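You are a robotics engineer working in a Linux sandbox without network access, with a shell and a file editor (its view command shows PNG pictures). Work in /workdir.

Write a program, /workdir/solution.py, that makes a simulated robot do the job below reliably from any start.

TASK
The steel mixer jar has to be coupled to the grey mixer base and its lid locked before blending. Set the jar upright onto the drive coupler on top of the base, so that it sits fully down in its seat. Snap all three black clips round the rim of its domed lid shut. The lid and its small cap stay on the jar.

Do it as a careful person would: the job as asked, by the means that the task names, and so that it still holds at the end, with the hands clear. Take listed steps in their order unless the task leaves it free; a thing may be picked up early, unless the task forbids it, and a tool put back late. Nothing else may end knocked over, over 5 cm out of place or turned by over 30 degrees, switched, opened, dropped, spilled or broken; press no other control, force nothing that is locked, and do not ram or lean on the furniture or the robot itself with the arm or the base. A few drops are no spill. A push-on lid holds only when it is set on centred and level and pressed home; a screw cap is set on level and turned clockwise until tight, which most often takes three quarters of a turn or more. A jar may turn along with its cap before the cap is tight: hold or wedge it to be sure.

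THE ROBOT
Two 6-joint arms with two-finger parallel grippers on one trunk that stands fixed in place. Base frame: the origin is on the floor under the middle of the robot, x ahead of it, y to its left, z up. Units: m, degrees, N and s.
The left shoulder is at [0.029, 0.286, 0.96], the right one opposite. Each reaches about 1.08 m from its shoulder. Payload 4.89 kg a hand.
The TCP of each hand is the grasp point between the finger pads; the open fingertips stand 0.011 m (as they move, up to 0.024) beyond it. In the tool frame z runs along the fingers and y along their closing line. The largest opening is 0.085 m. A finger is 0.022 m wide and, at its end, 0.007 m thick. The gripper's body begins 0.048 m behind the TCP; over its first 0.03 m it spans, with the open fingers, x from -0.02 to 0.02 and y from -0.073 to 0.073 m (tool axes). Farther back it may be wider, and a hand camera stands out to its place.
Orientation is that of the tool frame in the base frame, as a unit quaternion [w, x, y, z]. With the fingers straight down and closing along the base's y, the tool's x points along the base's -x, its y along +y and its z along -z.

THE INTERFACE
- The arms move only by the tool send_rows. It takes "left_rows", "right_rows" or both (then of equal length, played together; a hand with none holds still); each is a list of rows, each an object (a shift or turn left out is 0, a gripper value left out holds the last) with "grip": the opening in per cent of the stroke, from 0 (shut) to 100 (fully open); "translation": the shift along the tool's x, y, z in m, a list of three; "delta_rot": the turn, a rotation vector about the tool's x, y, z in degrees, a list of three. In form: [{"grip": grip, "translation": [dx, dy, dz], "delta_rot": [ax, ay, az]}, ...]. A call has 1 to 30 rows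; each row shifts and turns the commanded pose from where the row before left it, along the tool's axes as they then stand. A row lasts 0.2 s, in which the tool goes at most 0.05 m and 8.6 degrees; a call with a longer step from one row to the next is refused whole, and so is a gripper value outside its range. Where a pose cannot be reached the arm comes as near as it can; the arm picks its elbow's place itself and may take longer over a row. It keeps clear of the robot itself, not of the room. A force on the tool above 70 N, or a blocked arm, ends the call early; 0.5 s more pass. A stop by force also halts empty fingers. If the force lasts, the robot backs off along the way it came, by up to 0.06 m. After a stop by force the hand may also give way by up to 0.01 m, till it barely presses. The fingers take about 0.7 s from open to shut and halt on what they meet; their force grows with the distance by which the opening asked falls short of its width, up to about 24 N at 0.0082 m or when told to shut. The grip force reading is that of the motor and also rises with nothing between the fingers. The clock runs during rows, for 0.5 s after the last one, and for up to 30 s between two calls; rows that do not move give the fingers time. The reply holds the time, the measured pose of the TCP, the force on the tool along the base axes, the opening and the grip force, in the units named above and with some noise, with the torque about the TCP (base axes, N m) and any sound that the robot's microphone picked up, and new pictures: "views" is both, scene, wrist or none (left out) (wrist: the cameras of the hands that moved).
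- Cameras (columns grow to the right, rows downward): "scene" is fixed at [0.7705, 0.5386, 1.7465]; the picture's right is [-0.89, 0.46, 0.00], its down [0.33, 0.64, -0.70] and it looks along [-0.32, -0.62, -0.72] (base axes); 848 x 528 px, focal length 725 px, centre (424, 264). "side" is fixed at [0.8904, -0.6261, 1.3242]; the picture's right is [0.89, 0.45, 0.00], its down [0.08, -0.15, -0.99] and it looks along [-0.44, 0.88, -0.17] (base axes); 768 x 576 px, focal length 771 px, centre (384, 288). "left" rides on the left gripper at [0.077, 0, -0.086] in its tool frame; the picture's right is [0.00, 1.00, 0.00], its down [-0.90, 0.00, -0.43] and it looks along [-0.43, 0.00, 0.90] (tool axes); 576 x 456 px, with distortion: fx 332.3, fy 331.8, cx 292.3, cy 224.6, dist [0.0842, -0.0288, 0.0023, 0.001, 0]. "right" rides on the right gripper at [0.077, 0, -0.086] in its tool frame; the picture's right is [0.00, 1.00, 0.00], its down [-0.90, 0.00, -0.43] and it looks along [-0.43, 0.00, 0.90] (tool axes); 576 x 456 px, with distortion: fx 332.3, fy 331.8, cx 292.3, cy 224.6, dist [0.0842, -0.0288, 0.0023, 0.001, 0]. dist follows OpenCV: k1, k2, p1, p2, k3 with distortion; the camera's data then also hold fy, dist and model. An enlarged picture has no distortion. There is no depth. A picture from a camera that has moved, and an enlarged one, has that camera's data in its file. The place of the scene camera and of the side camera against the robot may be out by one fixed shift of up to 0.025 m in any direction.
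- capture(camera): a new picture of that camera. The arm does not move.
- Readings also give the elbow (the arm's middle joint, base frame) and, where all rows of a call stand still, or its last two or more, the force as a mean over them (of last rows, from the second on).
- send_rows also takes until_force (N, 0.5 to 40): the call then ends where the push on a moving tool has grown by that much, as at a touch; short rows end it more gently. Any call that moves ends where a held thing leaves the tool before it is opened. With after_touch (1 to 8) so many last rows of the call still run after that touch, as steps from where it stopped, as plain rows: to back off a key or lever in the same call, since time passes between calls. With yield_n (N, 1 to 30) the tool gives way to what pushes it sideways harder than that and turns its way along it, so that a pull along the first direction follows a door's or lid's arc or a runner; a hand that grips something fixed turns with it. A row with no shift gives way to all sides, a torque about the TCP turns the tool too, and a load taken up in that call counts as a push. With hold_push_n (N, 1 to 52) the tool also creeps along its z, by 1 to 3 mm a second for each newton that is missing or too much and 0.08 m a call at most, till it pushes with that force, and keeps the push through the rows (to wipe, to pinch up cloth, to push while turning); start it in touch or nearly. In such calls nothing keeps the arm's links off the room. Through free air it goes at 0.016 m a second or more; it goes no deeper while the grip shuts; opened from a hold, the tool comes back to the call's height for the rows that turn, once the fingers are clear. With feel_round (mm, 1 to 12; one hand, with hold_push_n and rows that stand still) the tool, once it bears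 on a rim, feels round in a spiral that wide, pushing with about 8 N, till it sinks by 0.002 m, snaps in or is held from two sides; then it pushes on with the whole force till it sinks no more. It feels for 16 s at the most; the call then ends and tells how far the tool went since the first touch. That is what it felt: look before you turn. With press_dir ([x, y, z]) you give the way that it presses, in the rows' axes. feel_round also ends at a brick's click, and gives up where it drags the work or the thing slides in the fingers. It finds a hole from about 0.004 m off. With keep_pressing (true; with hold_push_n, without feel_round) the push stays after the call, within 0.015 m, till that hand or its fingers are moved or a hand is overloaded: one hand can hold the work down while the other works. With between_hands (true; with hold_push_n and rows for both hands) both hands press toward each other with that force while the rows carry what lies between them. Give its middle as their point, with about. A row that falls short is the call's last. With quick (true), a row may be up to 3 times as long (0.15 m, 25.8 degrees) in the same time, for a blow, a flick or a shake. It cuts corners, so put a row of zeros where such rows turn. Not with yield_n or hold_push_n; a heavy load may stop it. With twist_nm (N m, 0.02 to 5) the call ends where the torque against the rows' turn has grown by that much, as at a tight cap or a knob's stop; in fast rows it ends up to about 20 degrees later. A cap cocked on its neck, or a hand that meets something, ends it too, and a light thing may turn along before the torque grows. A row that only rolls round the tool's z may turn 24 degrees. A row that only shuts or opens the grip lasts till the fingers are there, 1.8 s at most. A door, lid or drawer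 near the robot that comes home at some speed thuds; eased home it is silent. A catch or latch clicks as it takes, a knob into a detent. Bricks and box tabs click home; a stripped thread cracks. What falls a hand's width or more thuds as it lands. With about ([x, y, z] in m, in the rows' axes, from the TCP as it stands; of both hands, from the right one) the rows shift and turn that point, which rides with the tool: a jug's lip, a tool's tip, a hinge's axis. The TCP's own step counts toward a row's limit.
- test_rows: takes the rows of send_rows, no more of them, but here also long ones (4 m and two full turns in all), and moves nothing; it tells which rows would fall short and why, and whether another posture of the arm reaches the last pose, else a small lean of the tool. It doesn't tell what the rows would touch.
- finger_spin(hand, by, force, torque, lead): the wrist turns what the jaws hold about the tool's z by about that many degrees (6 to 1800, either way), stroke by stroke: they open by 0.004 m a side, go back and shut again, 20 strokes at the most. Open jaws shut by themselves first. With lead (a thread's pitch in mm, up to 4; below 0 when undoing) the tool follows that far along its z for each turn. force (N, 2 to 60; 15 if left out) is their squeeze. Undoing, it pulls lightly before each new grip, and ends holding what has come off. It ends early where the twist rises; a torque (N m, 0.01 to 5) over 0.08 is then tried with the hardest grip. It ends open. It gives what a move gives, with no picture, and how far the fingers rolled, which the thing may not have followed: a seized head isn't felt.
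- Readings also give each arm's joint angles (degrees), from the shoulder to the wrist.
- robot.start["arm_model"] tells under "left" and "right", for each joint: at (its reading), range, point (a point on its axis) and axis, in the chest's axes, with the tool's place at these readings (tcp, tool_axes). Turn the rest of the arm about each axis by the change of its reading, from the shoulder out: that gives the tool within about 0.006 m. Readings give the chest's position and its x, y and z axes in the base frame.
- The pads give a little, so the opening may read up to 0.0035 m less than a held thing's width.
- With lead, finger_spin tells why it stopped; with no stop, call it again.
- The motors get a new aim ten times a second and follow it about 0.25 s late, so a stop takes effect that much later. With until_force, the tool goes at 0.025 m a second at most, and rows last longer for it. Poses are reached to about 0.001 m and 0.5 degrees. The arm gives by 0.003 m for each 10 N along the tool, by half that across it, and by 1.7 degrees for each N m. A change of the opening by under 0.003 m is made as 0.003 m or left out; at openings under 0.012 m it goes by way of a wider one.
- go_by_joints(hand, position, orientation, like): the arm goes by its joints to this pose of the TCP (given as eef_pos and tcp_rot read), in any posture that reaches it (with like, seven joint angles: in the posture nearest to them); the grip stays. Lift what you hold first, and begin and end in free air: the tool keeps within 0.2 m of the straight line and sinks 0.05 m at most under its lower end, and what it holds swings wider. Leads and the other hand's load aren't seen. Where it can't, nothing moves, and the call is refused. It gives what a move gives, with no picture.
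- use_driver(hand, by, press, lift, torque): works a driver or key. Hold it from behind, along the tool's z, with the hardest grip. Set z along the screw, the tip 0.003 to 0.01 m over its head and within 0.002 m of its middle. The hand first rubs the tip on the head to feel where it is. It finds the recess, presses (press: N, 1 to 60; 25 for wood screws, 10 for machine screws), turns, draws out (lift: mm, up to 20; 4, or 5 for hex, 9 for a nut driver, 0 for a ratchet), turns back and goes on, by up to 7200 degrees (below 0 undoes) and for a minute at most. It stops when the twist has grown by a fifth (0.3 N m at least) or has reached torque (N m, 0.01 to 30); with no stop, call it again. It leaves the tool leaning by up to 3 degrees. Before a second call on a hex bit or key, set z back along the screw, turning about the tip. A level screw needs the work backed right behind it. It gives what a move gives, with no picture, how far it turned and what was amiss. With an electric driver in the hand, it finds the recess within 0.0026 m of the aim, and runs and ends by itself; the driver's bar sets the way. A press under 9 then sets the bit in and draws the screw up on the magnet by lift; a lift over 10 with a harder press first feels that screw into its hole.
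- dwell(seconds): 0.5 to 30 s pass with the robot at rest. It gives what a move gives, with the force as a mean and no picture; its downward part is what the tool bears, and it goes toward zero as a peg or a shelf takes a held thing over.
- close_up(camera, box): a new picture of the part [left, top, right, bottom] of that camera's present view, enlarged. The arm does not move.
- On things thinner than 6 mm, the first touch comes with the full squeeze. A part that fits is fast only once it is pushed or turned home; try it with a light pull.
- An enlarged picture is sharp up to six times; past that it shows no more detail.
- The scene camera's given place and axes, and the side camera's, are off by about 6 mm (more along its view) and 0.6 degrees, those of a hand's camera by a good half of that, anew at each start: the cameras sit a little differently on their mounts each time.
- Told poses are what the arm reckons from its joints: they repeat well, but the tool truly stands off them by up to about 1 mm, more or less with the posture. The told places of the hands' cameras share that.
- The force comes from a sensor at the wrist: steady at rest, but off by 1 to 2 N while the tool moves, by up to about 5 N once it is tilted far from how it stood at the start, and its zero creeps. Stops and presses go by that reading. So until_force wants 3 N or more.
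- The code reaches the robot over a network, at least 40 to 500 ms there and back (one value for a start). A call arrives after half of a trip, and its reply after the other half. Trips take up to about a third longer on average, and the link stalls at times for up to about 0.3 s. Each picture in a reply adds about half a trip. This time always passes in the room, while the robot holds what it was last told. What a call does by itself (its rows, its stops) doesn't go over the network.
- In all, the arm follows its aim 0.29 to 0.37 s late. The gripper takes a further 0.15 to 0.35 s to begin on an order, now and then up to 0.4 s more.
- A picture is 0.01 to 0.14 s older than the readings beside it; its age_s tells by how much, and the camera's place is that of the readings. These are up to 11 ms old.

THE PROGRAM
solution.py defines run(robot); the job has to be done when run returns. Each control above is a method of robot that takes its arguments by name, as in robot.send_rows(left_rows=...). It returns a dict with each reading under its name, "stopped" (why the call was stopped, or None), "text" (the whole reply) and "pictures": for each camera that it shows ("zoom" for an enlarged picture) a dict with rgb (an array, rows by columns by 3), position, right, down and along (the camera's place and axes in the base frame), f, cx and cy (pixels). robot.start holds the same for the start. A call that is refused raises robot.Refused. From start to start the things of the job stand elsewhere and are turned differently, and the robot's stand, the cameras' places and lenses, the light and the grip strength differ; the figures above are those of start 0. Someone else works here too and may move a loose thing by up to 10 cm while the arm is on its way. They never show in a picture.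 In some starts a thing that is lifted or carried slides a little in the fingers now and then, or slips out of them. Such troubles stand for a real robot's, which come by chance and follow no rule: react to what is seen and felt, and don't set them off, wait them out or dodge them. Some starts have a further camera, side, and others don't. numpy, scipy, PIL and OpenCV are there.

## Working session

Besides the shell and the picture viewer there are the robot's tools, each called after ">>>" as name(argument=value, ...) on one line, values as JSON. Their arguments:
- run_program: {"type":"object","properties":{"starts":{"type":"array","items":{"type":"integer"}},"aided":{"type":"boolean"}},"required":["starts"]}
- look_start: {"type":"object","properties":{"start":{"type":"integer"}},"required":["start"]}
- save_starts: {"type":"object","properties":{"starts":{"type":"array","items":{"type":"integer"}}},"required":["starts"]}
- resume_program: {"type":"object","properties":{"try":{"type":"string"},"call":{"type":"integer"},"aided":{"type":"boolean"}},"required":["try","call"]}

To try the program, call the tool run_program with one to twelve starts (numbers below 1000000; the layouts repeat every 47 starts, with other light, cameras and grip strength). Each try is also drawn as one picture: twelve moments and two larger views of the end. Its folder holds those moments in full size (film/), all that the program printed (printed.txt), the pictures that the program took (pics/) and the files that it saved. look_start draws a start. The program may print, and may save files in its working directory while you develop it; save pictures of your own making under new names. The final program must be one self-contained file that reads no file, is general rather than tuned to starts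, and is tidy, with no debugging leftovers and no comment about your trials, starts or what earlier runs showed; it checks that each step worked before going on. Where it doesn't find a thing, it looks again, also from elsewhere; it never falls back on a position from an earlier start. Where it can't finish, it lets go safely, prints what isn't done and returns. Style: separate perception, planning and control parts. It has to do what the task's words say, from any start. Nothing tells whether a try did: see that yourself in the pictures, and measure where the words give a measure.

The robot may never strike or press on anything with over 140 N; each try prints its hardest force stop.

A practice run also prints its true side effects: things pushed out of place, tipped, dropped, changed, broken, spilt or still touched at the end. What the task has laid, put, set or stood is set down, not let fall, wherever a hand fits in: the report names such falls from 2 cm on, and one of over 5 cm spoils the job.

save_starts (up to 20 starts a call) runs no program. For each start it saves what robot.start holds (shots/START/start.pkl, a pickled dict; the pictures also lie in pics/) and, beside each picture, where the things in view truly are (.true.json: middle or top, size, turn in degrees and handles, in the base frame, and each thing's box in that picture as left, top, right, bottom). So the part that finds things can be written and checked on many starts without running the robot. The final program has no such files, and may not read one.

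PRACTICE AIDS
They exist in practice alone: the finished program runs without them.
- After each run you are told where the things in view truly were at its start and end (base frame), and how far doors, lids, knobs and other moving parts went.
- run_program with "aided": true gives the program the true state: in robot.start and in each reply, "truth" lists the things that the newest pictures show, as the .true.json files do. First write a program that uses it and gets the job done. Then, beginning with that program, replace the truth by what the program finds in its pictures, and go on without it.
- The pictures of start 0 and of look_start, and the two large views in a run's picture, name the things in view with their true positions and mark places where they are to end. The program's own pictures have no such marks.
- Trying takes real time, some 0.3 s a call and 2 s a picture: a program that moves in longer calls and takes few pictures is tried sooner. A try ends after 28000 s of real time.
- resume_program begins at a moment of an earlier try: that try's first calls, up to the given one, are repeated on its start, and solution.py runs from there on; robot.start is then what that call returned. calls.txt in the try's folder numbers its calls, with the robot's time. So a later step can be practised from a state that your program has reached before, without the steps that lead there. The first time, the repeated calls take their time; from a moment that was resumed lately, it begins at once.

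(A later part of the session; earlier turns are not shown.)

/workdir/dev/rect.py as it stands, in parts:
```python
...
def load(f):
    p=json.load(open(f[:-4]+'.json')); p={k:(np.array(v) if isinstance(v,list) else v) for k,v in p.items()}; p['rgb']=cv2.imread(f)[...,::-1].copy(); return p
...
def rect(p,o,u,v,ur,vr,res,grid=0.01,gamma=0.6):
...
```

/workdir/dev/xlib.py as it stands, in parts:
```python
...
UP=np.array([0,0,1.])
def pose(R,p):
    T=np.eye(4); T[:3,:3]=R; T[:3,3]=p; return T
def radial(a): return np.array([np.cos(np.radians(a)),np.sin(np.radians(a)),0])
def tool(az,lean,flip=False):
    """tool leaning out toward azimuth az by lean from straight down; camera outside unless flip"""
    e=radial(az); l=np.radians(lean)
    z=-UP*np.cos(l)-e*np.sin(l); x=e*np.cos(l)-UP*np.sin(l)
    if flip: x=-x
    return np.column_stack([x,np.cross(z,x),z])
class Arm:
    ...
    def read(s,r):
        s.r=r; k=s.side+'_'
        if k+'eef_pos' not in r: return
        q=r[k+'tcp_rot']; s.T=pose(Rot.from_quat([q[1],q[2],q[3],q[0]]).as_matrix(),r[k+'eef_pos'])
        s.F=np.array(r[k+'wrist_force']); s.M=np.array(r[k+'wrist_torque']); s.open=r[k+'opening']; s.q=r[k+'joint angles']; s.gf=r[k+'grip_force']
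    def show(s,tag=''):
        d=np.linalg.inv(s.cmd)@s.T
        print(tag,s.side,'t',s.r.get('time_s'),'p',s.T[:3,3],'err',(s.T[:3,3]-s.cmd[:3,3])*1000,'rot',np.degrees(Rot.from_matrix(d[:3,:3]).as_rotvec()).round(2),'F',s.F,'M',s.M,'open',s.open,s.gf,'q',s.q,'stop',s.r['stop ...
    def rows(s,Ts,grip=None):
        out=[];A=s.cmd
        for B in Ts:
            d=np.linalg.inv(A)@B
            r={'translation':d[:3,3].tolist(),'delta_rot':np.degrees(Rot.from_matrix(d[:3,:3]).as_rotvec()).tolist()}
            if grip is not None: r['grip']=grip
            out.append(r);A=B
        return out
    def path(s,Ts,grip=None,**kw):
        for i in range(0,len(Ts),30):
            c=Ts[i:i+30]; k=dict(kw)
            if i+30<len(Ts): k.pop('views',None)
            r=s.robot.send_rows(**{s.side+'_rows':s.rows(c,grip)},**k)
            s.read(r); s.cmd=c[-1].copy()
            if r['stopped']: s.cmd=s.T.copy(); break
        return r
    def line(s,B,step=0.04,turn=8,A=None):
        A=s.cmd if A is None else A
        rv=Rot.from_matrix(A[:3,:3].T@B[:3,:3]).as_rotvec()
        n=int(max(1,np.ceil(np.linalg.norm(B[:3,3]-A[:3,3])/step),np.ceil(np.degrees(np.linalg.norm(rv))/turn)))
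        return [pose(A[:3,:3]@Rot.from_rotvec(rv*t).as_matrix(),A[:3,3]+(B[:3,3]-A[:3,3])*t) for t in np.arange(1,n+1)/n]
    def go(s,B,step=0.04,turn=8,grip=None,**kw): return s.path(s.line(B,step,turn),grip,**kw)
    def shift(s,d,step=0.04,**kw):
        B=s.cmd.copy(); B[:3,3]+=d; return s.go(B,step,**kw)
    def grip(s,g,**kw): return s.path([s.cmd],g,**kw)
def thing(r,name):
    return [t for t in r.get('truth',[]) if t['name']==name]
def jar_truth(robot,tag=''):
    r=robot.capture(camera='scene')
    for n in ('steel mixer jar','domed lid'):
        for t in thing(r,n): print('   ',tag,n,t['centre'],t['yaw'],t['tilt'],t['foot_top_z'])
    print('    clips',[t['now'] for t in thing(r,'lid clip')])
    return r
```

>>> run_program(starts=[14], aided=true)

```text
start 14: the program ran to its end; ended at 74 s after 40 calls; force stops 0; side effects: none; picture: runs/004_start14/film.png
truly, at the start (base frame, m): steel mixer jar middle [0.52, 0.111, 0.986], turned 151.0 degrees; mixer jar seat top [0.8, 0.1, 1.08], turned -90.0 degrees; lid clip middle [0.58, 0.037, 1.094], turned to 95.0 degrees (shut 0.0, open 95.0); lid clip middle [0.565, 0.177, 1.094], turned to 95.0 degrees (shut 0.0, open 95.0); lid clip middle [0.454, 0.096, 1.094], turned to 95.0 degrees (shut 0.0, open 95.0); small feed cap middle [0.534, 0.103, 1.165], turned 151.0 degrees; domed lid middle [0.534, 0.103, 1.111], turned 151.0 degrees; overload reset button middle [0.745, 0.039, 1.032], slid to -0.0 (shut 0.0, open 0.003)
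truly, at the end (base frame, m): steel mixer jar middle [0.499, 0.124, 0.986], turned 151.0 degrees; mixer jar seat top [0.8, 0.1, 1.08], turned -90.0 degrees; lid clip middle [0.559, 0.051, 1.094], turned to 95.0 degrees (shut 0.0, open 95.0); lid clip middle [0.544, 0.19, 1.094], turned to 95.0 degrees (shut 0.0, open 95.0); lid clip middle [0.433, 0.109, 1.094], turned to 95.0 degrees (shut 0.0, open 95.0); domed lid middle [0.513, 0.116, 1.111], turned 151.0 degrees; small feed cap middle [0.513, 0.116, 1.165], turned 151.0 degrees; speed dial middle [0.712, 0.053, 0.97], turned to 0.0 degrees (shut 0.0, open 120.0); overload reset button middle [0.745, 0.039, 1.032], slid to -0.0 (shut 0.0, open 0.003); drive coupler middle [0.8, 0.1, 1.075], turned to -0.0 degrees (shut 0.0, open 360.0); mixer grinder middle [0.8, 0.1, 0.998], turned -90.0 degrees; small glass middle [0.715, -0.075, 0.931], turned -90.0 degrees
truly, parts that move: lid clip turns from 0 (shut) to 95 (open) degrees: 95 at the start, 95 to 95 on the way, 95 at the end; lid clip turns from 0 (shut) to 95 (open) degrees: 95 at the start, 95 to 95 on the way, 95 at the end; lid clip turns from 0 (shut) to 95 (open) degrees: 95 at the start, 95 to 95 on the way, 95 at the end; overload reset button slides from 0 (shut) to 3 (open) mm: -0 at the start, -0 to -0 on the way, -0 at the end; speed dial turns from 0 (shut) to 120 (open) degrees: 0 at the start, 0 to 0 on the way, 0 at the end; drive coupler turns from 0 (shut) to 360 (open) degrees: -0 at the start, -0 to -0 on the way, -0 at the end; top drawer slides from 0 (shut) to 475 (open) mm: 0 at the start, 0 to 0 on the way, 0 at the end; lid clip turns from 0 (shut) to 95 (open) degrees: 95 at the start, 95 to 95 on the way, 95 at the end
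05] F [-0.3 -0.3  0.7] M [ 0.02 -0.03  0.04] open 0.0473 0.0 q [16.4, -12.4, 0.0, 120.7, 118.0, 88.0, -12.5] stop None {}
shut left t 56.2 p [0.4226 0.1654 1.0297] err [ 0.3198 -0.4411 -0.224 ] rot [-0.17  0.21 -0.05] F [0.5 0.  0.6] M [0.14 0.15 0.17] open 0.0227 44.0 q [16.3, -12.4, 0.0, 120.8, 118.0, 88.0, -12.5] stop None {}
time_s: 56.2
left_eef_pos: [0.4226, 0.1654, 1.0297]
left_tcp_rot: [0.083, 0.249, 0.965, -0.02]
left_wrist_force: [0.5, 0.0, 0.6]
left_mean force: [-0.17, -0.36, 0.63]
left_wrist_torque: [0.14, 0.15, 0.17]
left_opening: 0.0227
left_grip_force: 44.0
left_joint angles: [16.3, -12.4, 0.0, 120.8, 118.0, 88.0, -12.5]
left_elbow: [-0.0301, 0.4391, 1.3751]
right_eef_pos: [0.3552, -0.2451, 1.3204]
right_tcp_rot: [0.001, 0.0, 1.0, 0.001]
right_wrist_force: [0.7, 1.6, 0.0]
right_mean force: [0.77, 1.46, -0.16]
right_wrist_torque: [-0.21, 0.11, 0.0]
right_opening: 0.0851
right_grip_force: 0.0
right_joint angles: [7.6, -17.0, 0.0, 77.1, 60.1, 89.9, 7.6]
right_elbow: [-0.0639, -0.43, 1.3661]
left joints allow a turn about the tool's z of: [160.0, -180.0]
chest position: [0.0001, -0.0001, 0.96]
chest axes: [[1.0, 0.0, 0.0], [0.0, 1.0, 0.0], [0.0, 0.0, 1.0]]
lift left t 58.6 p [0.4228 0.1655 1.0594] err [ 0.5198 -0.3411 -0.524 ] rot [-0.15  0.68  0.06] F [ 1.1 -0.8 -5.7] M [0.15 0.26 0.01] open 0.0227 43.7 q [16.4, -13.4, 0.0, 116.8, 112.5, 88.1, -12.5] stop None {}
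dwell left t 60.6 p [0.4228 0.1655 1.0594] err [ 0.5198 -0.3411 -0.524 ] rot [-0.15  0.68  0.06] F [ 0.6 -0.5 -5.5] M [0.13 0.26 0.01] open 0.0227 44.7 q [16.4, -13.4, 0.0, 116.8, 112.5, 88.1, -12.5] stop None {}
     steel mixer jar [0.494, 0.126, 0.998] 151.0 12 [0.895, 1.101]
     domed lid [0.53, 0.106, 1.118] 151.0 12 [1.053, 1.182]
    clips [95.0, 95.0, 95.0]
dwell left t 67.1 p [0.4228 0.1655 1.0595] err [ 0.5198 -0.3411 -0.424 ] rot [-0.07  0.54  0.05] F [ 0.6 -0.7 -4.7] M [0.15 0.26 0.02] open 0.0227 44.3 q [16.4, -13.4, 0.0, 116.8, 112.6, 88.1, -12.5] stop None {}
     steel mixer jar [0.494, 0.126, 0.998] 151.0 12 [0.895, 1.101]
     domed lid [0.53, 0.106, 1.118] 151.0 12 [1.053, 1.182]
    clips [95.0, 95.0, 95.0]
down left t 69.8 p [0.4225 0.1659 1.0314] err [0.2198 0.0589 1.476 ] rot [-0.11 -0.05 -0.02] F [-1.9  0.9 -0.3] M [ 0.02 -0.03  0.05] open 0.0227 43.2 q [16.2, -12.7, 0.0, 120.9, 118.1, 87.9, -12.6] stop None {}
     steel mixer jar [0.499, 0.124, 0.986] 151.0 0 [0.9, 1.071]
     domed lid [0.513, 0.116, 1.111] 151.0 0 [1.062, 1.16]
    clips [95.0, 95.0, 95.0]
```

```bash
cd /workdir; grep -v -E '^(left_|right_|chest|time_s|left joints)' runs/004_start14/printed.txt | cut -c1-230 | head -34; cat runs/004_start14/calls.txt | head -12 | cut -c1-200; ls runs/004_start14/pics/*.png
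```

```text
 right t 2.0 p [ 0.355  -0.2453  1.3205] err [-0.4  0.   0.4] rot [-0.11 -0.    0.  ] F [ 0.7  1.  -0.4] M [-0.15  0.12  0.01] open 0.0851 0.1 q [7.4, -17.2, 0.0, 77.2, 60.2, 89.7, 7.4] stop None {}
pre left t 3.9 p [0.4085 0.1731 1.1111] err [0.5753 0.2153 0.0008] rot [0.03 0.2  0.03] F [-0.3 -0.5  0.1] M [ 0.06 -0.04  0.08] open 0.0473 0.0 q [13.0, -25.4, 0.0, 123.3, 121.9, 83.3, -14.6] stop None {}
at left t 5.9 p [0.4409 0.154  1.0298] err [-0.2914 -0.4446  0.2685] rot [0.12 0.04 0.04] F [-0.6 -0.3 -0.1] M [ 0.02 -0.1   0.07] open 0.0473 0.1 q [14.9, -15.0, 0.0, 129.4, 138.6, 84.1, -12.8] stop None {}
shut left t 7.8 p [0.441  0.1548 1.0301] err [-0.1914  0.3554  0.5685] rot [0.03 0.07 0.18] F [-2.  -1.3  0.3] M [0.17 0.06 0.06] open 0.0227 43.2 q [14.7, -15.1, 0.0, 129.5, 138.7, 83.9, -13.2] stop None {}
lift left t 10.2 p [0.4408 0.1545 1.0611] err [-0.3914  0.0554  1.5685] rot [-0.01 -0.43 -0.01] F [-1.4  0.   0.2] M [-0.14 -0.24  0.06] open 0.0227 43.6 q [14.8, -17.2, 0.0, 126.3, 133.7, 84.0, -12.8] stop None {}
dwell left t 12.1 p [0.4409 0.1546 1.0611] err [-0.2914  0.1554  1.5685] rot [ 0.01 -0.3  -0.05] F [-0.9 -0.8 -1. ] M [-0.01 -0.2   0.03] open 0.0227 43.6 q [14.8, -17.2, 0.0, 126.3, 133.7, 83.9, -12.9] stop None {}
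     steel mixer jar [0.504, 0.12, 0.986] 151.0 0 [0.9, 1.071]
     domed lid [0.518, 0.112, 1.111] 151.0 0 [1.062, 1.161]
    clips [95.0, 95.0, 95.0]
dwell left t 18.7 p [0.4409 0.1547 1.0611] err [-0.2914  0.2554  1.5685] rot [ 0.01 -0.3  -0.05] F [-1.1 -0.4 -1. ] M [-0.05 -0.2   0.02] open 0.0227 43.5 q [14.8, -17.2, 0.0, 126.3, 133.7, 83.9, -12.9] stop None {}
     steel mixer jar [0.504, 0.12, 0.986] 151.0 0 [0.9, 1.071]
     domed lid [0.518, 0.112, 1.111] 151.0 0 [1.062, 1.161]
    clips [95.0, 95.0, 95.0]
down left t 21.4 p [0.4405 0.1546 1.052 ] err [-0.6914  0.1554 22.4685] rot [-0.22 -1.7  -0.02] F [-6.   2.1 43.6] M [-0.12 -0.26  0.12] open 0.0227 43.8 q [14.6, -17.0, 0.0, 128.3, 137.2, 83.8, -12.9] stop None {}
     steel mixer jar [0.504, 0.12, 0.986] 151.0 0 [0.9, 1.071]
     domed lid [0.518, 0.112, 1.111] 151.0 0 [1.062, 1.16]
    clips [95.0, 95.0, 95.0]
pre left t 27.8 p [0.3561 0.202  1.0724] err [ 1.0175 -0.3067 -0.1   ] rot [0.09 0.25 0.08] F [-1.1 -2.  -0.6] M [ 0.1  -0.16  0.35] open 0.0473 0.0 q [-9.8, -55.5, 0.0, 158.2, 156.0, 57.2, -22.1] stop None {}
at left t 29.8 p [0.4244 0.1643 1.0276] err [ 1.1477 -0.2195  0.1   ] rot [ 0.2   0.38 -0.02] F [-1.7 -1.6 -0.3] M [ 0.08 -0.17  0.33] open 0.0473 0.1 q [6.0, -13.6, 0.0, 155.2, 199.0, 70.1, -12.2] stop None {}
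shut left t 32.2 p [0.4239 0.1647 1.0274] err [ 0.6477  0.1805 -0.1   ] rot [0.19 0.23 0.02] F [-3.1 -0.4  0.8] M [0.24 0.38 0.21] open 0.0227 44.3 q [5.8, -13.6, 0.0, 155.4, 199.3, 69.9, -12.3] stop None {}
lift left t 34.6 p [0.4242 0.1641 1.0563] err [ 0.9477 -0.4195 -1.2   ] rot [ 0.23  0.63 -0.07] F [-1.  -1.7 -7.5] M [0.32 0.33 0.28] open 0.0227 43.4 q [5.9, -20.3, 0.0, 152.5, 189.4, 70.0, -12.2] stop None {}
dwell left t 36.5 p [0.4243 0.1641 1.0563] err [ 1.0477 -0.4195 -1.2   ] rot [ 0.33  0.6  -0.12] F [-0.8 -1.5 -7.5] M [0.32 0.37 0.24] open 0.0227 44.4 q [5.9, -20.3, 0.0, 152.5, 189.4, 69.9, -12.2] stop None {}
     steel mixer jar [0.497, 0.124, 0.998] 151.0 12 [0.895, 1.102]
     domed lid [0.533, 0.104, 1.118] 151.0 12 [1.053, 1.183]
    clips [95.0, 95.0, 95.0]
dwell left t 43.2 p [0.4243 0.1641 1.0564] err [ 1.0477 -0.4195 -1.1   ] rot [ 0.32  0.45 -0.09] F [-0.6 -1.9 -7.4] M [0.33 0.36 0.28] open 0.0227 43.7 q [5.9, -20.2, 0.0, 152.5, 189.6, 69.9, -12.2] stop None {}
     steel mixer jar [0.497, 0.124, 0.998] 151.0 12 [0.895, 1.102]
     domed lid [0.533, 0.104, 1.118] 151.0 12 [1.053, 1.183]
    clips [95.0, 95.0, 95.0]
down left t 45.9 p [0.4222 0.1652 1.0317] err [-1.0523  0.6805  4.2   ] rot [ 0.01 -1.74  0.13] F [-3.3  0.3  2.7] M [-0.15 -0.54  0.38] open 0.0227 43.9 q [5.5, -12.9, 0.0, 156.2, 203.0, 69.4, -11.8] stop None {}
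     steel mixer jar [0.5, 0.123, 0.986] 151.0 0 [0.9, 1.071]
     domed lid [0.514, 0.115, 1.111] 151.0 0 [1.062, 1.16]
    clips [95.0, 95.0, 95.0]
pre left t 52.5 p [0.4095 0.1729 1.1178] err [ 0.8887 -0.5179 -0.7567] rot [-0.14  0.32 -0.05] F [-0.6  0.   0.6] M [-0.01 -0.06  0.03] open 0.0473 0.0 q [15.8, -17.3, 0.0, 111.0, 103.3, 88.0, -13.0] stop None {}
1 2.0 s send_rows
2 3.9 s send_rows
3 5.9 s send_rows
4 7.8 s send_rows
5 10.2 s send_rows
6 12.1 s dwell
7 12.4 s capture
8 12.8 s capture
9 18.7 s dwell
10 18.9 s capture
11 21.4 s send_rows
12 24.0 s send_rows
runs/004_start14/pics/000_left.png
runs/004_start14/pics/000_right.png
runs/004_start14/pics/000_scene.png
runs/004_start14/pics/000_side.png
runs/004_start14/pics/002_left.png
runs/004_start14/pics/005_left.png
runs/004_start14/pics/006_left.png
runs/004_start14/pics/009_scene.png
runs/004_start14/pics/010_side.png
runs/004_start14/pics/013_scene.png
runs/004_start14/pics/018_scene.png
runs/004_start14/pics/019_left.png
runs/004_start14/pics/021_left.png
runs/004_start14/pics/023_left.png
runs/004_start14/pics/025_scene.png
runs/004_start14/pics/026_side.png
runs/004_start14/pics/029_scene.png
runs/004_start14/pics/034_scene.png
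runs/004_start14/pics/035_left.png
runs/004_start14/pics/037_left.png
runs/004_start14/pics/039_left.png
runs/004_start14/pics/041_scene.png
runs/004_start14/pics/042_side.png
runs/004_start14/pics/045_scene.png
runs/004_start14/pics/050_scene.png
```

View /workdir/runs/004_start14/film.png

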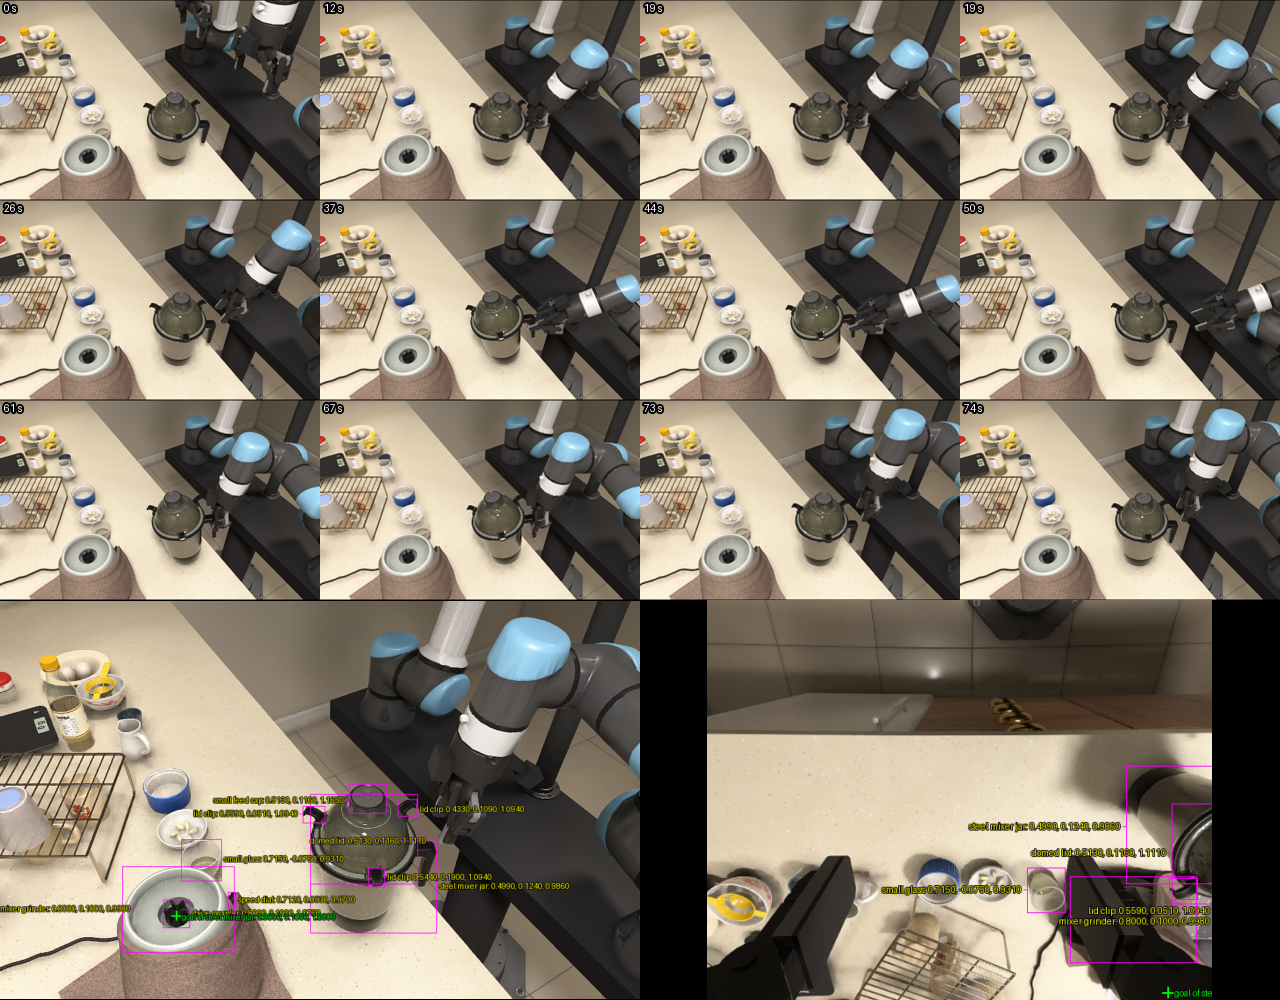

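```bash
cd /workdir; cat >> dev/xlib.py <<'E'
class Kin:
    def __init__(s,start,side):
        m=start['arm_model'][side]; k=[0,1,3,4,5,6]; c=np.array(start['chest position'])
        s.at=np.array(m['at'])[k]; s.lim=np.array(m['range'])[k]; s.pt=np.array(m['point'])[k]+c
        s.ax=np.array(m['axis'])[k]; s.ax/=np.linalg.norm(s.ax,axis=1)[:,None]
        s.home=pose(Rot.from_matrix(np.array(m['tool_axes']).T).as_matrix(),np.array(m['tcp'])+c)
    def fk(s,q):
        R=np.eye(3);t=np.zeros(3);P=[];A=[]
        for a,p,d in zip(s.ax,s.pt,np.radians(q-s.at)):
            P.append(R@p+t);A.append(R@a)
            K=np.array([[0,-a[2],a[1]],[a[2],0,-a[0]],[-a[1],a[0],0]]); E=np.eye(3)+np.sin(d)*K+(1-np.cos(d))*K@K
            t=R@(p-E@p)+t;R=R@E
        return pose(R,t)@s.home,np.array(P),np.array(A)
    def ik(s,T,q,it=60):
        q=np.array(q,float)
        for _ in range(it):
            F,P,A=s.fk(q)
            e=np.r_[T[:3,3]-F[:3,3],0.3*Rot.from_matrix(T[:3,:3]@F[:3,:3].T).as_rotvec()]
            if np.linalg.norm(e)<2e-4: return q
            J=np.vstack([np.cross(A,F[:3,3]-P).T,0.3*A.T])
            d=np.degrees(J.T@np.linalg.solve(J@J.T+1e-5*np.eye(6),e))
            q=np.clip(q+d/max(1,np.abs(d).max()/20),s.lim[:,0],s.lim[:,1])
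        return None
    def all(s,T,n=40):
        rng=np.random.default_rng(0);out=[]
        for _ in range(n):
            q=s.ik(T,rng.uniform(s.lim[:,0],s.lim[:,1]))
            if q is not None and all(np.abs(q-o).max()>3 for o in out): out.append(q)
        return out
CAMP=np.array([0.077,0,-0.086]); CAMR=np.array([[0,1,0],[-0.902,0,-0.4316],[-0.4316,0,0.902]]).T
def view(C,P,down):
    a=np.array(P,float)-C; a/=np.linalg.norm(a); r=np.cross(down,a); r/=np.linalg.norm(r)
    R=Rot.from_matrix(np.column_stack([r,np.cross(a,r),a])@CAMR.T).as_matrix()
    return pose(R,C-R@CAMP)
def quat(T):
    q=Rot.from_matrix(T[:3,:3]).as_quat(); return [q[3],q[0],q[1],q[2]]
def jgo(A,T,like=None):
    kw={} if like is None else {'like':[float(v) for v in np.insert(like,2,0)]}
    r=A.robot.go_by_joints(hand=A.side,position=T[:3,3].tolist(),orientation=[float(v) for v in quat(T)],**kw); A.read(r); A.cmd=T.copy(); return r
E
cat > dev/x2.py <<'E'
def run(robot):
    L=Arm(robot,'left');R=Arm(robot,'right')
    lid=thing(robot.start,'domed lid')[0]; c=np.array(lid['centre']); c[2]=0.9; yaw=lid['yaw']
    az=yaw+34.5; e=radial(az); t=radial(az+90)
    piv=c+0.073*e+0.186*UP
    R.shift([-0.03,-0.2,0.05])
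    # outline of the gripper
    G=pose(tool(180,0),[0.42,0.2,1.28]); L.go(G)
    V=view(np.array([0.42,-0.2,1.33]),[0.42,0.2,1.36],[0,0,1.]) 
    V=view(np.array([0.42,-0.2,1.36]),[0.42,0.2,1.36],[1,0,0.]) 
    R.go(V); R.show('view')
    robot.capture(camera='right'); L.show()
    L.grip(0); robot.close_up(camera='right',box=[150,110,430,340]); L.show()
    L.go(pose(tool(90,0),[0.42,0.2,1.28]))
    for g in (0,40,100):
        L.grip(g); robot.close_up(camera='right',box=[150,110,430,340]); L.show()
    L.grip(0)
    V=view(piv+0.22*t+0.01*UP+0.01*e,piv+0.01*e,[1,0,0.]); R.go(V); R.show('view')
    lean=45
    Rm=tool(az,lean)
    def tip(r,z): return pose(Rm,c+r*e+z*UP-0.024*Rm[:,2])
    L.go(tip(0.11,0.24)); L.show()
    for a,rad in [(70,0.034),(55,0.030),(40,0.028),(25,0.026),(10,0.025),(-5,0.025),(-15,0.025),(-25,0.025),(-35,0.025),(-40,0.023),(-42,0.021),(-45,0.019),(-45,0.017)]:
        r=L.go(tip(0.073+rad*np.cos(np.radians(a)),0.186+rad*np.sin(np.radians(a))),0.004)
        L.show('a %d'%a); print([l for l in r['text'].split('\n') if not l.startswith(('left','right','chest','time'))])
        z=robot.close_up(camera='right',box=[212,160,372,290])
        print('   ',[k['now'] for k in thing(z,'lid clip')],[(k['centre'],k['tilt']) for k in thing(z,'domed lid')])
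    L.go(tip(0.13,0.21)); z=robot.close_up(camera='right',box=[212,160,372,290]); jar_truth(robot)
E
cat dev/xlib.py dev/x2.py > solution.py
```

```text
(no output)
```

>>> run_program(starts=[14], aided=true)

```text
start 14: the program ran to its end; ended at 52 s after 45 calls; force stops 0; side effects: none; picture: runs/005_start14/film.png
truly, at the start (base frame, m): steel mixer jar middle [0.52, 0.111, 0.986], turned 151.0 degrees; mixer jar seat top [0.8, 0.1, 1.08], turned -90.0 degrees; lid clip middle [0.58, 0.037, 1.094], turned to 95.0 degrees (shut 0.0, open 95.0); lid clip middle [0.565, 0.177, 1.094], turned to 95.0 degrees (shut 0.0, open 95.0); lid clip middle [0.454, 0.096, 1.094], turned to 95.0 degrees (shut 0.0, open 95.0); small feed cap middle [0.534, 0.103, 1.165], turned 151.0 degrees; domed lid middle [0.534, 0.103, 1.111], turned 151.0 degrees; overload reset button middle [0.745, 0.039, 1.032], slid to -0.0 (shut 0.0, open 0.003)
truly, at the end (base frame, m): steel mixer jar middle [0.528, 0.111, 0.986], turned 151.0 degrees; mixer jar seat top [0.8, 0.1, 1.08], turned -90.0 degrees; lid clip middle [0.588, 0.038, 1.094], turned to 95.0 degrees (shut 0.0, open 95.0); lid clip middle [0.572, 0.178, 1.094], turned to 95.0 degrees (shut 0.0, open 95.0); lid clip middle [0.462, 0.095, 1.079], turned to -0.0 degrees (shut 0.0, open 95.0); domed lid middle [0.542, 0.104, 1.111], turned 151.0 degrees; small feed cap middle [0.542, 0.104, 1.165], turned 151.0 degrees; speed dial middle [0.712, 0.053, 0.97], turned to 0.0 degrees (shut 0.0, open 120.0); overload reset button middle [0.745, 0.039, 1.032], slid to -0.0 (shut 0.0, open 0.003); small glass middle [0.715, -0.075, 0.931], turned -90.0 degrees; peeled garlic clove middle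 [0.697, -0.176, 0.912], turned -167.0 degrees; peeled garlic clove middle [0.712, -0.163, 0.913], turned 144.0 degrees; drive coupler middle [0.8, 0.1, 1.075], turned to -0.0 degrees (shut 0.0, open 360.0); peeled garlic clove middle [0.703, -0.197, 0.912], turned -104.0 degrees; peeled garlic clove middle [0.726, -0.173, 0.913], turned 80.0 degrees; dip dish middle [0.715, -0.185, 0.913], turned -90.0 degrees
truly, parts that move: lid clip turns from 0 (shut) to 95 (open) degrees: 95 at the start, 95 to 95 on the way, 95 at the end; lid clip turns from 0 (shut) to 95 (open) degrees: 95 at the start, 95 to 95 on the way, 95 at the end; lid clip turns from 0 (shut) to 95 (open) degrees: 95 at the start, -0 to 95 on the way, -0 at the end; overload reset button slides from 0 (shut) to 3 (open) mm: -0 at the start, -0 to -0 on the way, -0 at the end; drive coupler turns from 0 (shut) to 360 (open) degrees: -0 at the start, -0 to -0 on the way, -0 at the end; speed dial turns from 0 (shut) to 120 (open) degrees: 0 at the start, 0 to 0 on the way, 0 at the end; lid clip turns from 0 (shut) to 95 (open) degrees: 95 at the start, 95 to 95 on the way, 95 at the end; lid clip turns from 0 (shut) to 95 (open) degrees: 77.5 at the start, 19.9 to 77.5 on the way, 19.9 at the end
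-0.33  0.18] F [-3.4 -1.3  0.2] M [ 0.09 -0.11  0.17] open 0.0 34.0 q [41.3, -9.9, 0.0, 123.6, 148.4, 121.0, 36.6] stop None {}
[]
    [95.0, 95.0, 77.2] [([0.534, 0.103, 1.111], 0)]
a -5 left t 38.0 p [0.4193 0.0914 1.1015] err [-0.3534 -0.5897  0.7083] rot [-0.09 -0.22 -0.05] F [-2.6 -0.6  0.1] M [ 0.07 -0.17  0.19] open 0.0 34.0 q [41.5, -9.3, 0.0, 124.0, 149.2, 121.4, 37.2] stop None {}
[]
    [95.0, 95.0, 56.2] [([0.534, 0.103, 1.111], 0)]
a -15 left t 39.7 p [0.4201 0.0919 1.097 ] err [-0.3067 -0.1622  0.4999] rot [-0.13 -0.22 -0.16] F [-3.5 -1.1  0.3] M [ 0.11 -0.16  0.19] open 0.0 33.8 q [41.4, -8.9, 0.0, 124.5, 150.0, 121.3, 37.1] stop None {}
[]
    [95.0, 95.0, 38.8] [([0.534, 0.103, 1.111], 0)]
a -25 left t 41.4 p [0.4211 0.0918 1.0929] err [-0.7903 -0.4051  0.4949] rot [ 0.02 -0.22 -0.09] F [-3.8 -1.4 -0.4] M [ 0.08 -0.14  0.18] open 0.0 33.8 q [41.2, -8.6, 0.0, 124.9, 150.8, 121.2, 37.0] stop None {}
[]
    [95.0, 95.0, 19.2] [([0.535, 0.103, 1.111], 0)]
a -35 left t 43.1 p [0.4231 0.0924 1.0905] err [-0.9591 -0.0139  1.8688] rot [ 0.02 -0.32 -0.1 ] F [-3.8 -2.5  2.4] M [ 0.13 -0.19  0.2 ] open 0.0 33.8 q [41.0, -8.3, 0.0, 125.1, 151.7, 121.1, 36.7] stop None {'heard': 'click'}
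['heard: click']
    [95.0, 95.0, -0.0] [([0.534, 0.103, 1.111], 0)]
a -40 left t 44.6 p [0.4252 0.0924 1.091 ] err [-1.7057 -0.288   2.8136] rot [-0.02 -0.47 -0.21] F [-6.9 -1.5  4.8] M [ 0.11 -0.25  0.2 ] open 0.0 34.6 q [40.8, -8.1, 0.0, 125.0, 152.0, 121.0, 36.5] stop None {}
[]
    [95.0, 95.0, -0.0] [([0.536, 0.103, 1.111], 0)]
a -42 left t 46.1 p [0.4273 0.0922 1.0914] err [-1.6094 -0.6809  2.4812] rot [-0.02 -0.47 -0.21] F [-6.5 -1.6  4.6] M [ 0.08 -0.27  0.18] open 0.0 33.7 q [40.6, -7.9, 0.0, 124.8, 152.1, 120.9, 36.3] stop None {}
[]
    [95.0, 95.0, -0.0] [([0.538, 0.103, 1.111], 0)]
a -45 left t 47.6 p [0.43   0.0927 1.0913] err [-1.0705 -0.389   1.7645] rot [ 0.02 -0.32 -0.1 ] F [-4.3 -1.2  3. ] M [ 0.09 -0.17  0.18] open 0.0 34.3 q [40.3, -7.7, 0.0, 124.6, 152.0, 120.7, 36.0] stop None {}
[]
    [95.0, 95.0, -0.0] [([0.541, 0.103, 1.111], 0)]
a -45 left t 49.1 p [0.4315 0.0931 1.0919] err [-0.9782 -0.1246  0.9503] rot [-0.09 -0.22 -0.05] F [-5.4 -1.7  1.2] M [ 0.1  -0.22  0.16] open 0.0 33.9 q [40.0, -7.7, 0.0, 124.5, 151.9, 120.5, 35.8] stop None {}
[]
    [95.0, 95.0, -0.0] [([0.542, 0.104, 1.111], 0)]
     steel mixer jar [0.528, 0.111, 0.986] 151.0 0 [0.9, 1.071]
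     domed lid [0.542, 0.104, 1.111] 151.0 0 [1.062, 1.16]
    clips [95.0, 95.0, -0.0]
```

```bash
cd /workdir; cut -c1-200 runs/005_start14/printed.txt | head -22; ls runs/005_start14/pics/*.png | xargs -n1 basename | tr '\n' ' '; python3 - <<'E'
import cv2,glob,numpy as np
fs=sorted(glob.glob('runs/005_start14/pics/*zoom*.png'))
ims=[cv2.imread(f) for f in fs[4:]]
ims=[(255*(cv2.resize(i,(384,304),interpolation=cv2.INTER_AREA)/255.)**0.6).astype(np.uint8) for i in ims]
ims=[ims[i] for i in (0,2,3,4,5,6,7,8,9,10,12,13)]
cv2.imwrite('dev/a.png',np.vstack([np.hstack(ims[i*4:i*4+4]) for i in range(3)]))
import sys; sys.path.insert(0,'dev')
from rect import *
out=[]
for f in fs[:4]:
    out.append(rect(load(f),[0.42,0.2,1.28],[1,0,0],[0,0,1],(-0.105,0.105),(-0.03,0.2),0.0004))
cv2.imwrite('dev/b.png',np.vstack([np.hstack(out[:2]),np.hstack(out[2:])]))
E
```

```text
view right t 6.4 p [ 0.4522 -0.0894  1.3598] err [-0.1383 -0.2117 -0.2   ] rot [ 0.29 -0.31 -0.18] F [0.9 0.4 5. ] M [-0.65 -0.24  0.15] open 0.0851 0.1 q [-2.6, 14.7, 0.0, 62.1, -12.6, 27.9, -89.5] s
 left t 3.1 p [0.4204 0.1994 1.2793] err [ 0.4 -0.6 -0.7] rot [-0.23  0.11 -0.11] F [ 0.1 -0.1  0.5] M [0.01 0.03 0.03] open 0.0851 0.0 q [13.1, -8.7, 0.0, 77.5, 68.7, 90.1, 13.2] stop None {}
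 left t 8.9 p [0.4199 0.1998 1.2797] err [-0.1 -0.2 -0.3] rot [ 0.    0.11 -0.11] F [ 0.5 -0.1  0.1] M [0.   0.08 0.01] open 0.0 34.2 q [12.9, -8.8, 0.0, 77.6, 68.7, 90.0, 13.0] stop None {}
 left t 13.8 p [0.4199 0.1996 1.2797] err [-0.1 -0.4 -0.3] rot [ 0.16 -0.   -0.16] F [ 0.3 -0.1  0.1] M [0.01 0.05 0.  ] open 0.0 34.6 q [12.9, -8.7, 0.0, 77.5, 68.6, 89.9, -76.9] stop None {}
 left t 15.7 p [0.4207 0.2005 1.28  ] err [0.7 0.5 0. ] rot [ 0.16 -0.    0.32] F [ 0.2 -0.6  0.4] M [ 0.06  0.03 -0.01] open 0.0339 0.0 q [12.8, -8.7, 0.0, 77.5, 68.6, 89.9, -77.5] stop None {}
 left t 18.1 p [0.4207 0.2005 1.28  ] err [0.7 0.5 0. ] rot [ 0.16 -0.   -0.  ] F [ 0.1 -0.2  0.5] M [0.02 0.01 0.  ] open 0.0851 0.1 q [12.8, -8.7, 0.0, 77.5, 68.6, 89.9, -77.2] stop None {}
view right t 23.1 p [ 0.4936 -0.0105  1.0906] err [-0.448   0.1615 -0.2271] rot [-0.29  0.04  0.12] F [1.3 1.2 4.5] M [-0.58 -0.25  0.26] open 0.0851 0.1 q [6.9, 28.5, 0.0, 81.6, 24.8, 24.3, -84.3] st
 left t 26.6 p [0.4071 0.0906 1.1572] err [-0.514  -0.2304  0.2294] rot [ 0.21 -0.32  0.07] F [-1.3 -1.5 -0.6] M [ 0.14 -0.19  0.2 ] open 0.0 23.4 q [42.8, -13.3, 0.0, 118.5, 139.3, 122.0, 38.1] stop 
a 70 left t 29.4 p [0.4332 0.0932 1.1352] err [ 0.3315 -0.0621  0.2799] rot [ 0.15 -0.33  0.22] F [-1.3 -0.8 -0.5] M [ 0.06 -0.2   0.15] open 0.0 24.1 q [39.8, -10.4, 0.0, 119.9, 145.0, 120.2, 35.1] s
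[]
    [95.0, 95.0, 95.0] [([0.534, 0.103, 1.111], 0)]
a 55 left t 31.2 p [0.4273 0.0929 1.1279] err [-0.0156  0.1725  0.3549] rot [ 0.15 -0.33  0.22] F [-1.  -1.1 -0.4] M [ 0.08 -0.16  0.17] open 0.0 24.2 q [40.4, -10.5, 0.0, 121.0, 145.9, 120.5, 35.6] s
[]
    [95.0, 95.0, 95.0] [([0.534, 0.103, 1.111], 0)]
a 40 left t 32.9 p [0.4234 0.0922 1.1215] err [ 0.3069 -0.1209  0.5314] rot [ 0.15 -0.33  0.22] F [-0.7 -1.4 -0.8] M [ 0.13 -0.15  0.21] open 0.0 23.8 q [40.9, -10.4, 0.0, 121.9, 146.6, 120.9, 36.2] s
[]
    [95.0, 95.0, 95.0] [([0.534, 0.103, 1.111], 0)]
a 25 left t 34.6 p [0.4209 0.0922 1.1149] err [-0.0881  0.0818  0.9414] rot [ 0.16 -0.44  0.22] F [-1.6 -1.3  0.4] M [ 0.1  -0.18  0.17] open 0.0 33.4 q [41.2, -10.2, 0.0, 122.8, 147.5, 121.0, 36.4] s
[]
    [95.0, 95.0, 94.6] [([0.534, 0.103, 1.111], 0)]
a 10 left t 36.3 p [0.4189 0.0919 1.108 ] err [-1.0368 -0.117   0.6882] rot [ 0.26 -0.33  0.18] F [-3.4 -1.3  0.2] M [ 0.09 -0.11  0.17] open 0.0 34.0 q [41.3, -9.9, 0.0, 123.6, 148.4, 121.0, 36.6] st
[]
000_left.png 000_right.png 000_scene.png 000_side.png 005_right.png 007_zoom.png 011_zoom.png 013_zoom.png 016_zoom.png 022_zoom.png 024_zoom.png 027_zoom.png 029_zoom.png 031_zoom.png 034_zoom.png 036_zoom.png 038_zoom.png 041_zoom.png 043_zoom.png 045_zoom.png 047_zoom.png 050_zoom.png 052_zoom.png 053_scene.png 
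```

View /workdir/dev/a.png

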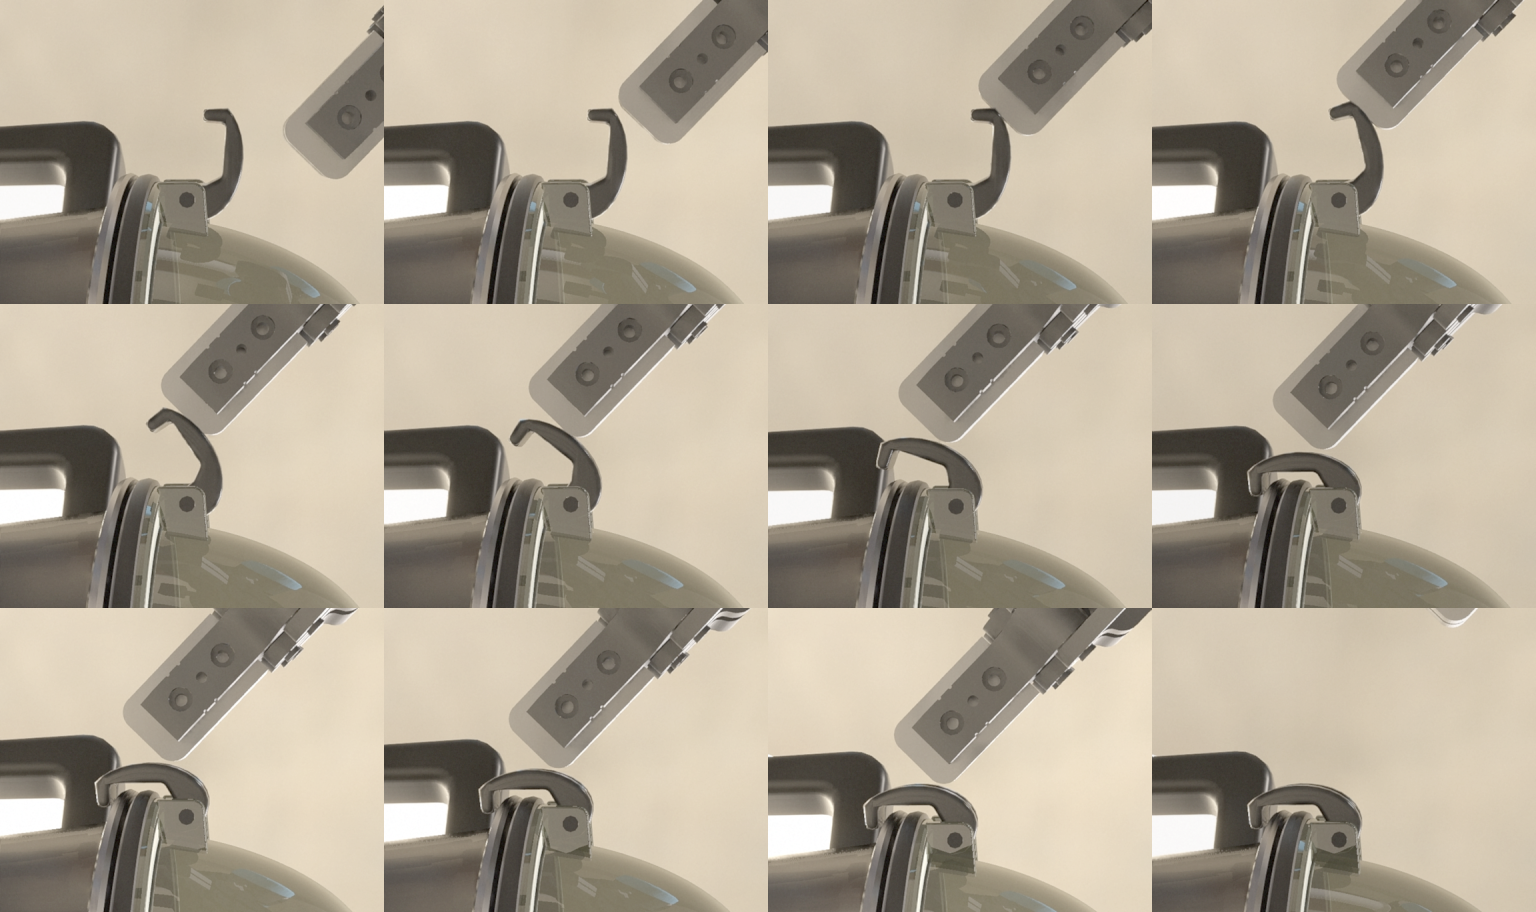

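View /workdir/dev/b.png

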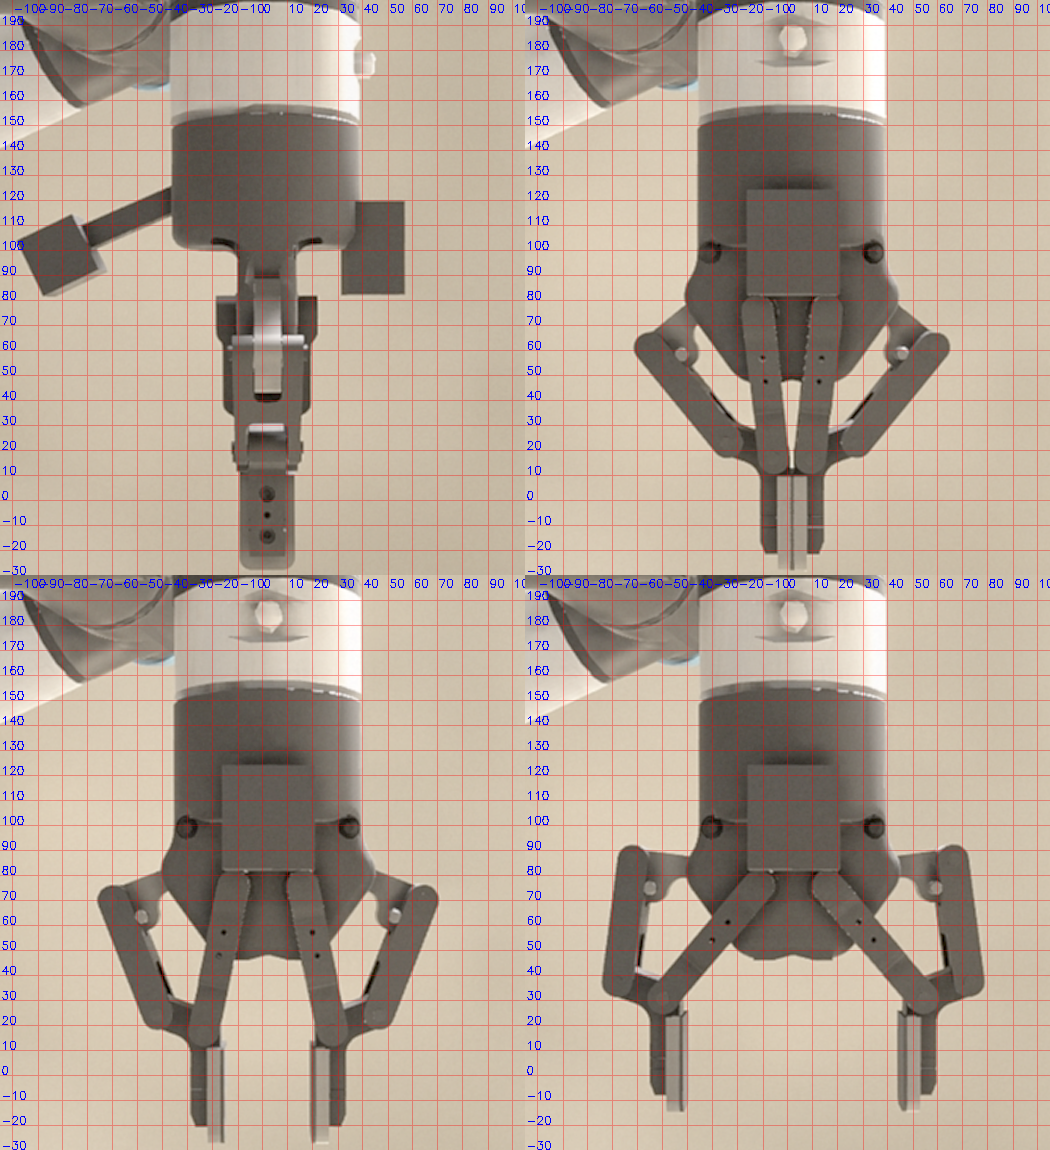

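```bash
cd /workdir; cat >> dev/xlib.py <<'E'
def both(L,R,TL,TR,grip=None,**kw):
    for i in range(0,len(TL),30):
        k=dict(kw)
        if i+30<len(TL): k.pop('views',None)
        r=L.robot.send_rows(left_rows=L.rows(TL[i:i+30],grip),right_rows=R.rows(TR[i:i+30],grip),**k)
        L.read(r);R.read(r);L.cmd=TL[i:i+30][-1].copy();R.cmd=TR[i:i+30][-1].copy()
        if r['stopped']: L.cmd=L.T.copy();R.cmd=R.T.copy();break
    return r
def interp(A,B,t):
    rv=Rot.from_matrix(A[:3,:3].T@B[:3,:3]).as_rotvec()
    return pose(A[:3,:3]@Rot.from_rotvec(rv*t).as_matrix(),A[:3,3]+(B[:3,3]-A[:3,3])*t)
def bgo(L,R,A,B,step=0.04,turn=8,**kw):
    n=max(len(L.line(A,step,turn)),len(R.line(B,step,turn)))
    ts=np.arange(1,n+1)/n
    return both(L,R,[interp(L.cmd,A,t) for t in ts],[interp(R.cmd,B,t) for t in ts],**kw)
def fork(c,az,x,z,pitch=30,flip=True):
    """pose with the upper fingertip corners at radial x, height z"""
    Rm=tool(az,90-pitch,flip); upx=Rm[:,0]*np.sign(Rm[2,0])
    return pose(Rm,c+x*radial(az)+z*UP-0.011*upx-0.011*Rm[:,2])
E
cat > dev/x3.py <<'E'
def run(robot):
    L=Arm(robot,'left');R=Arm(robot,'right')
    lid=thing(robot.start,'domed lid')[0]; c=np.array(lid['centre']); c[2]=0.9; yaw=lid['yaw']
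    seat=np.array(thing(robot.start,'mixer jar seat')[0]['top'])
    aL,aR=92,252
    def at(c,x,z,step=0.04,**kw):
        r=bgo(L,R,fork(c,aL,x,z),fork(c,aR,x,z),step,**kw); L.show('x%.4f z%.4f'%(x,z+c[2])); R.show('                 '); return r
    at(c,0.15,0.35)
    at(c,0.10,0.145)
    at(c,0.062,0.145,0.01)
    for x in (0.056,0.054,0.052): at(c,x,0.145,0.004)
    jar_truth(robot)
    for z in (0.15,0.153,0.156,0.159,0.165,0.2): at(c,0.052,z,0.006)
    jar_truth(robot); robot.capture(camera='side');robot.capture(camera='left');robot.capture(camera='right')
    at(c,0.052,0.155+0.18+0.05,0.02); jar_truth(robot)
    at(seat,0.052,0.155+0.05,0.02); jar_truth(robot);robot.capture(camera='side');robot.capture(camera='left');robot.capture(camera='right')
    for z in (0.02,0.014,0.01,0.007,0.004,0.001,-0.002,-0.005,-0.01):
        at(seat,0.052,0.155+z,0.005); jar_truth(robot)
    at(seat,0.1,0.145,0.01); jar_truth(robot); robot.capture(camera='side')
E
cat dev/xlib.py dev/x3.py > solution.py
```

```text
(no output)
```

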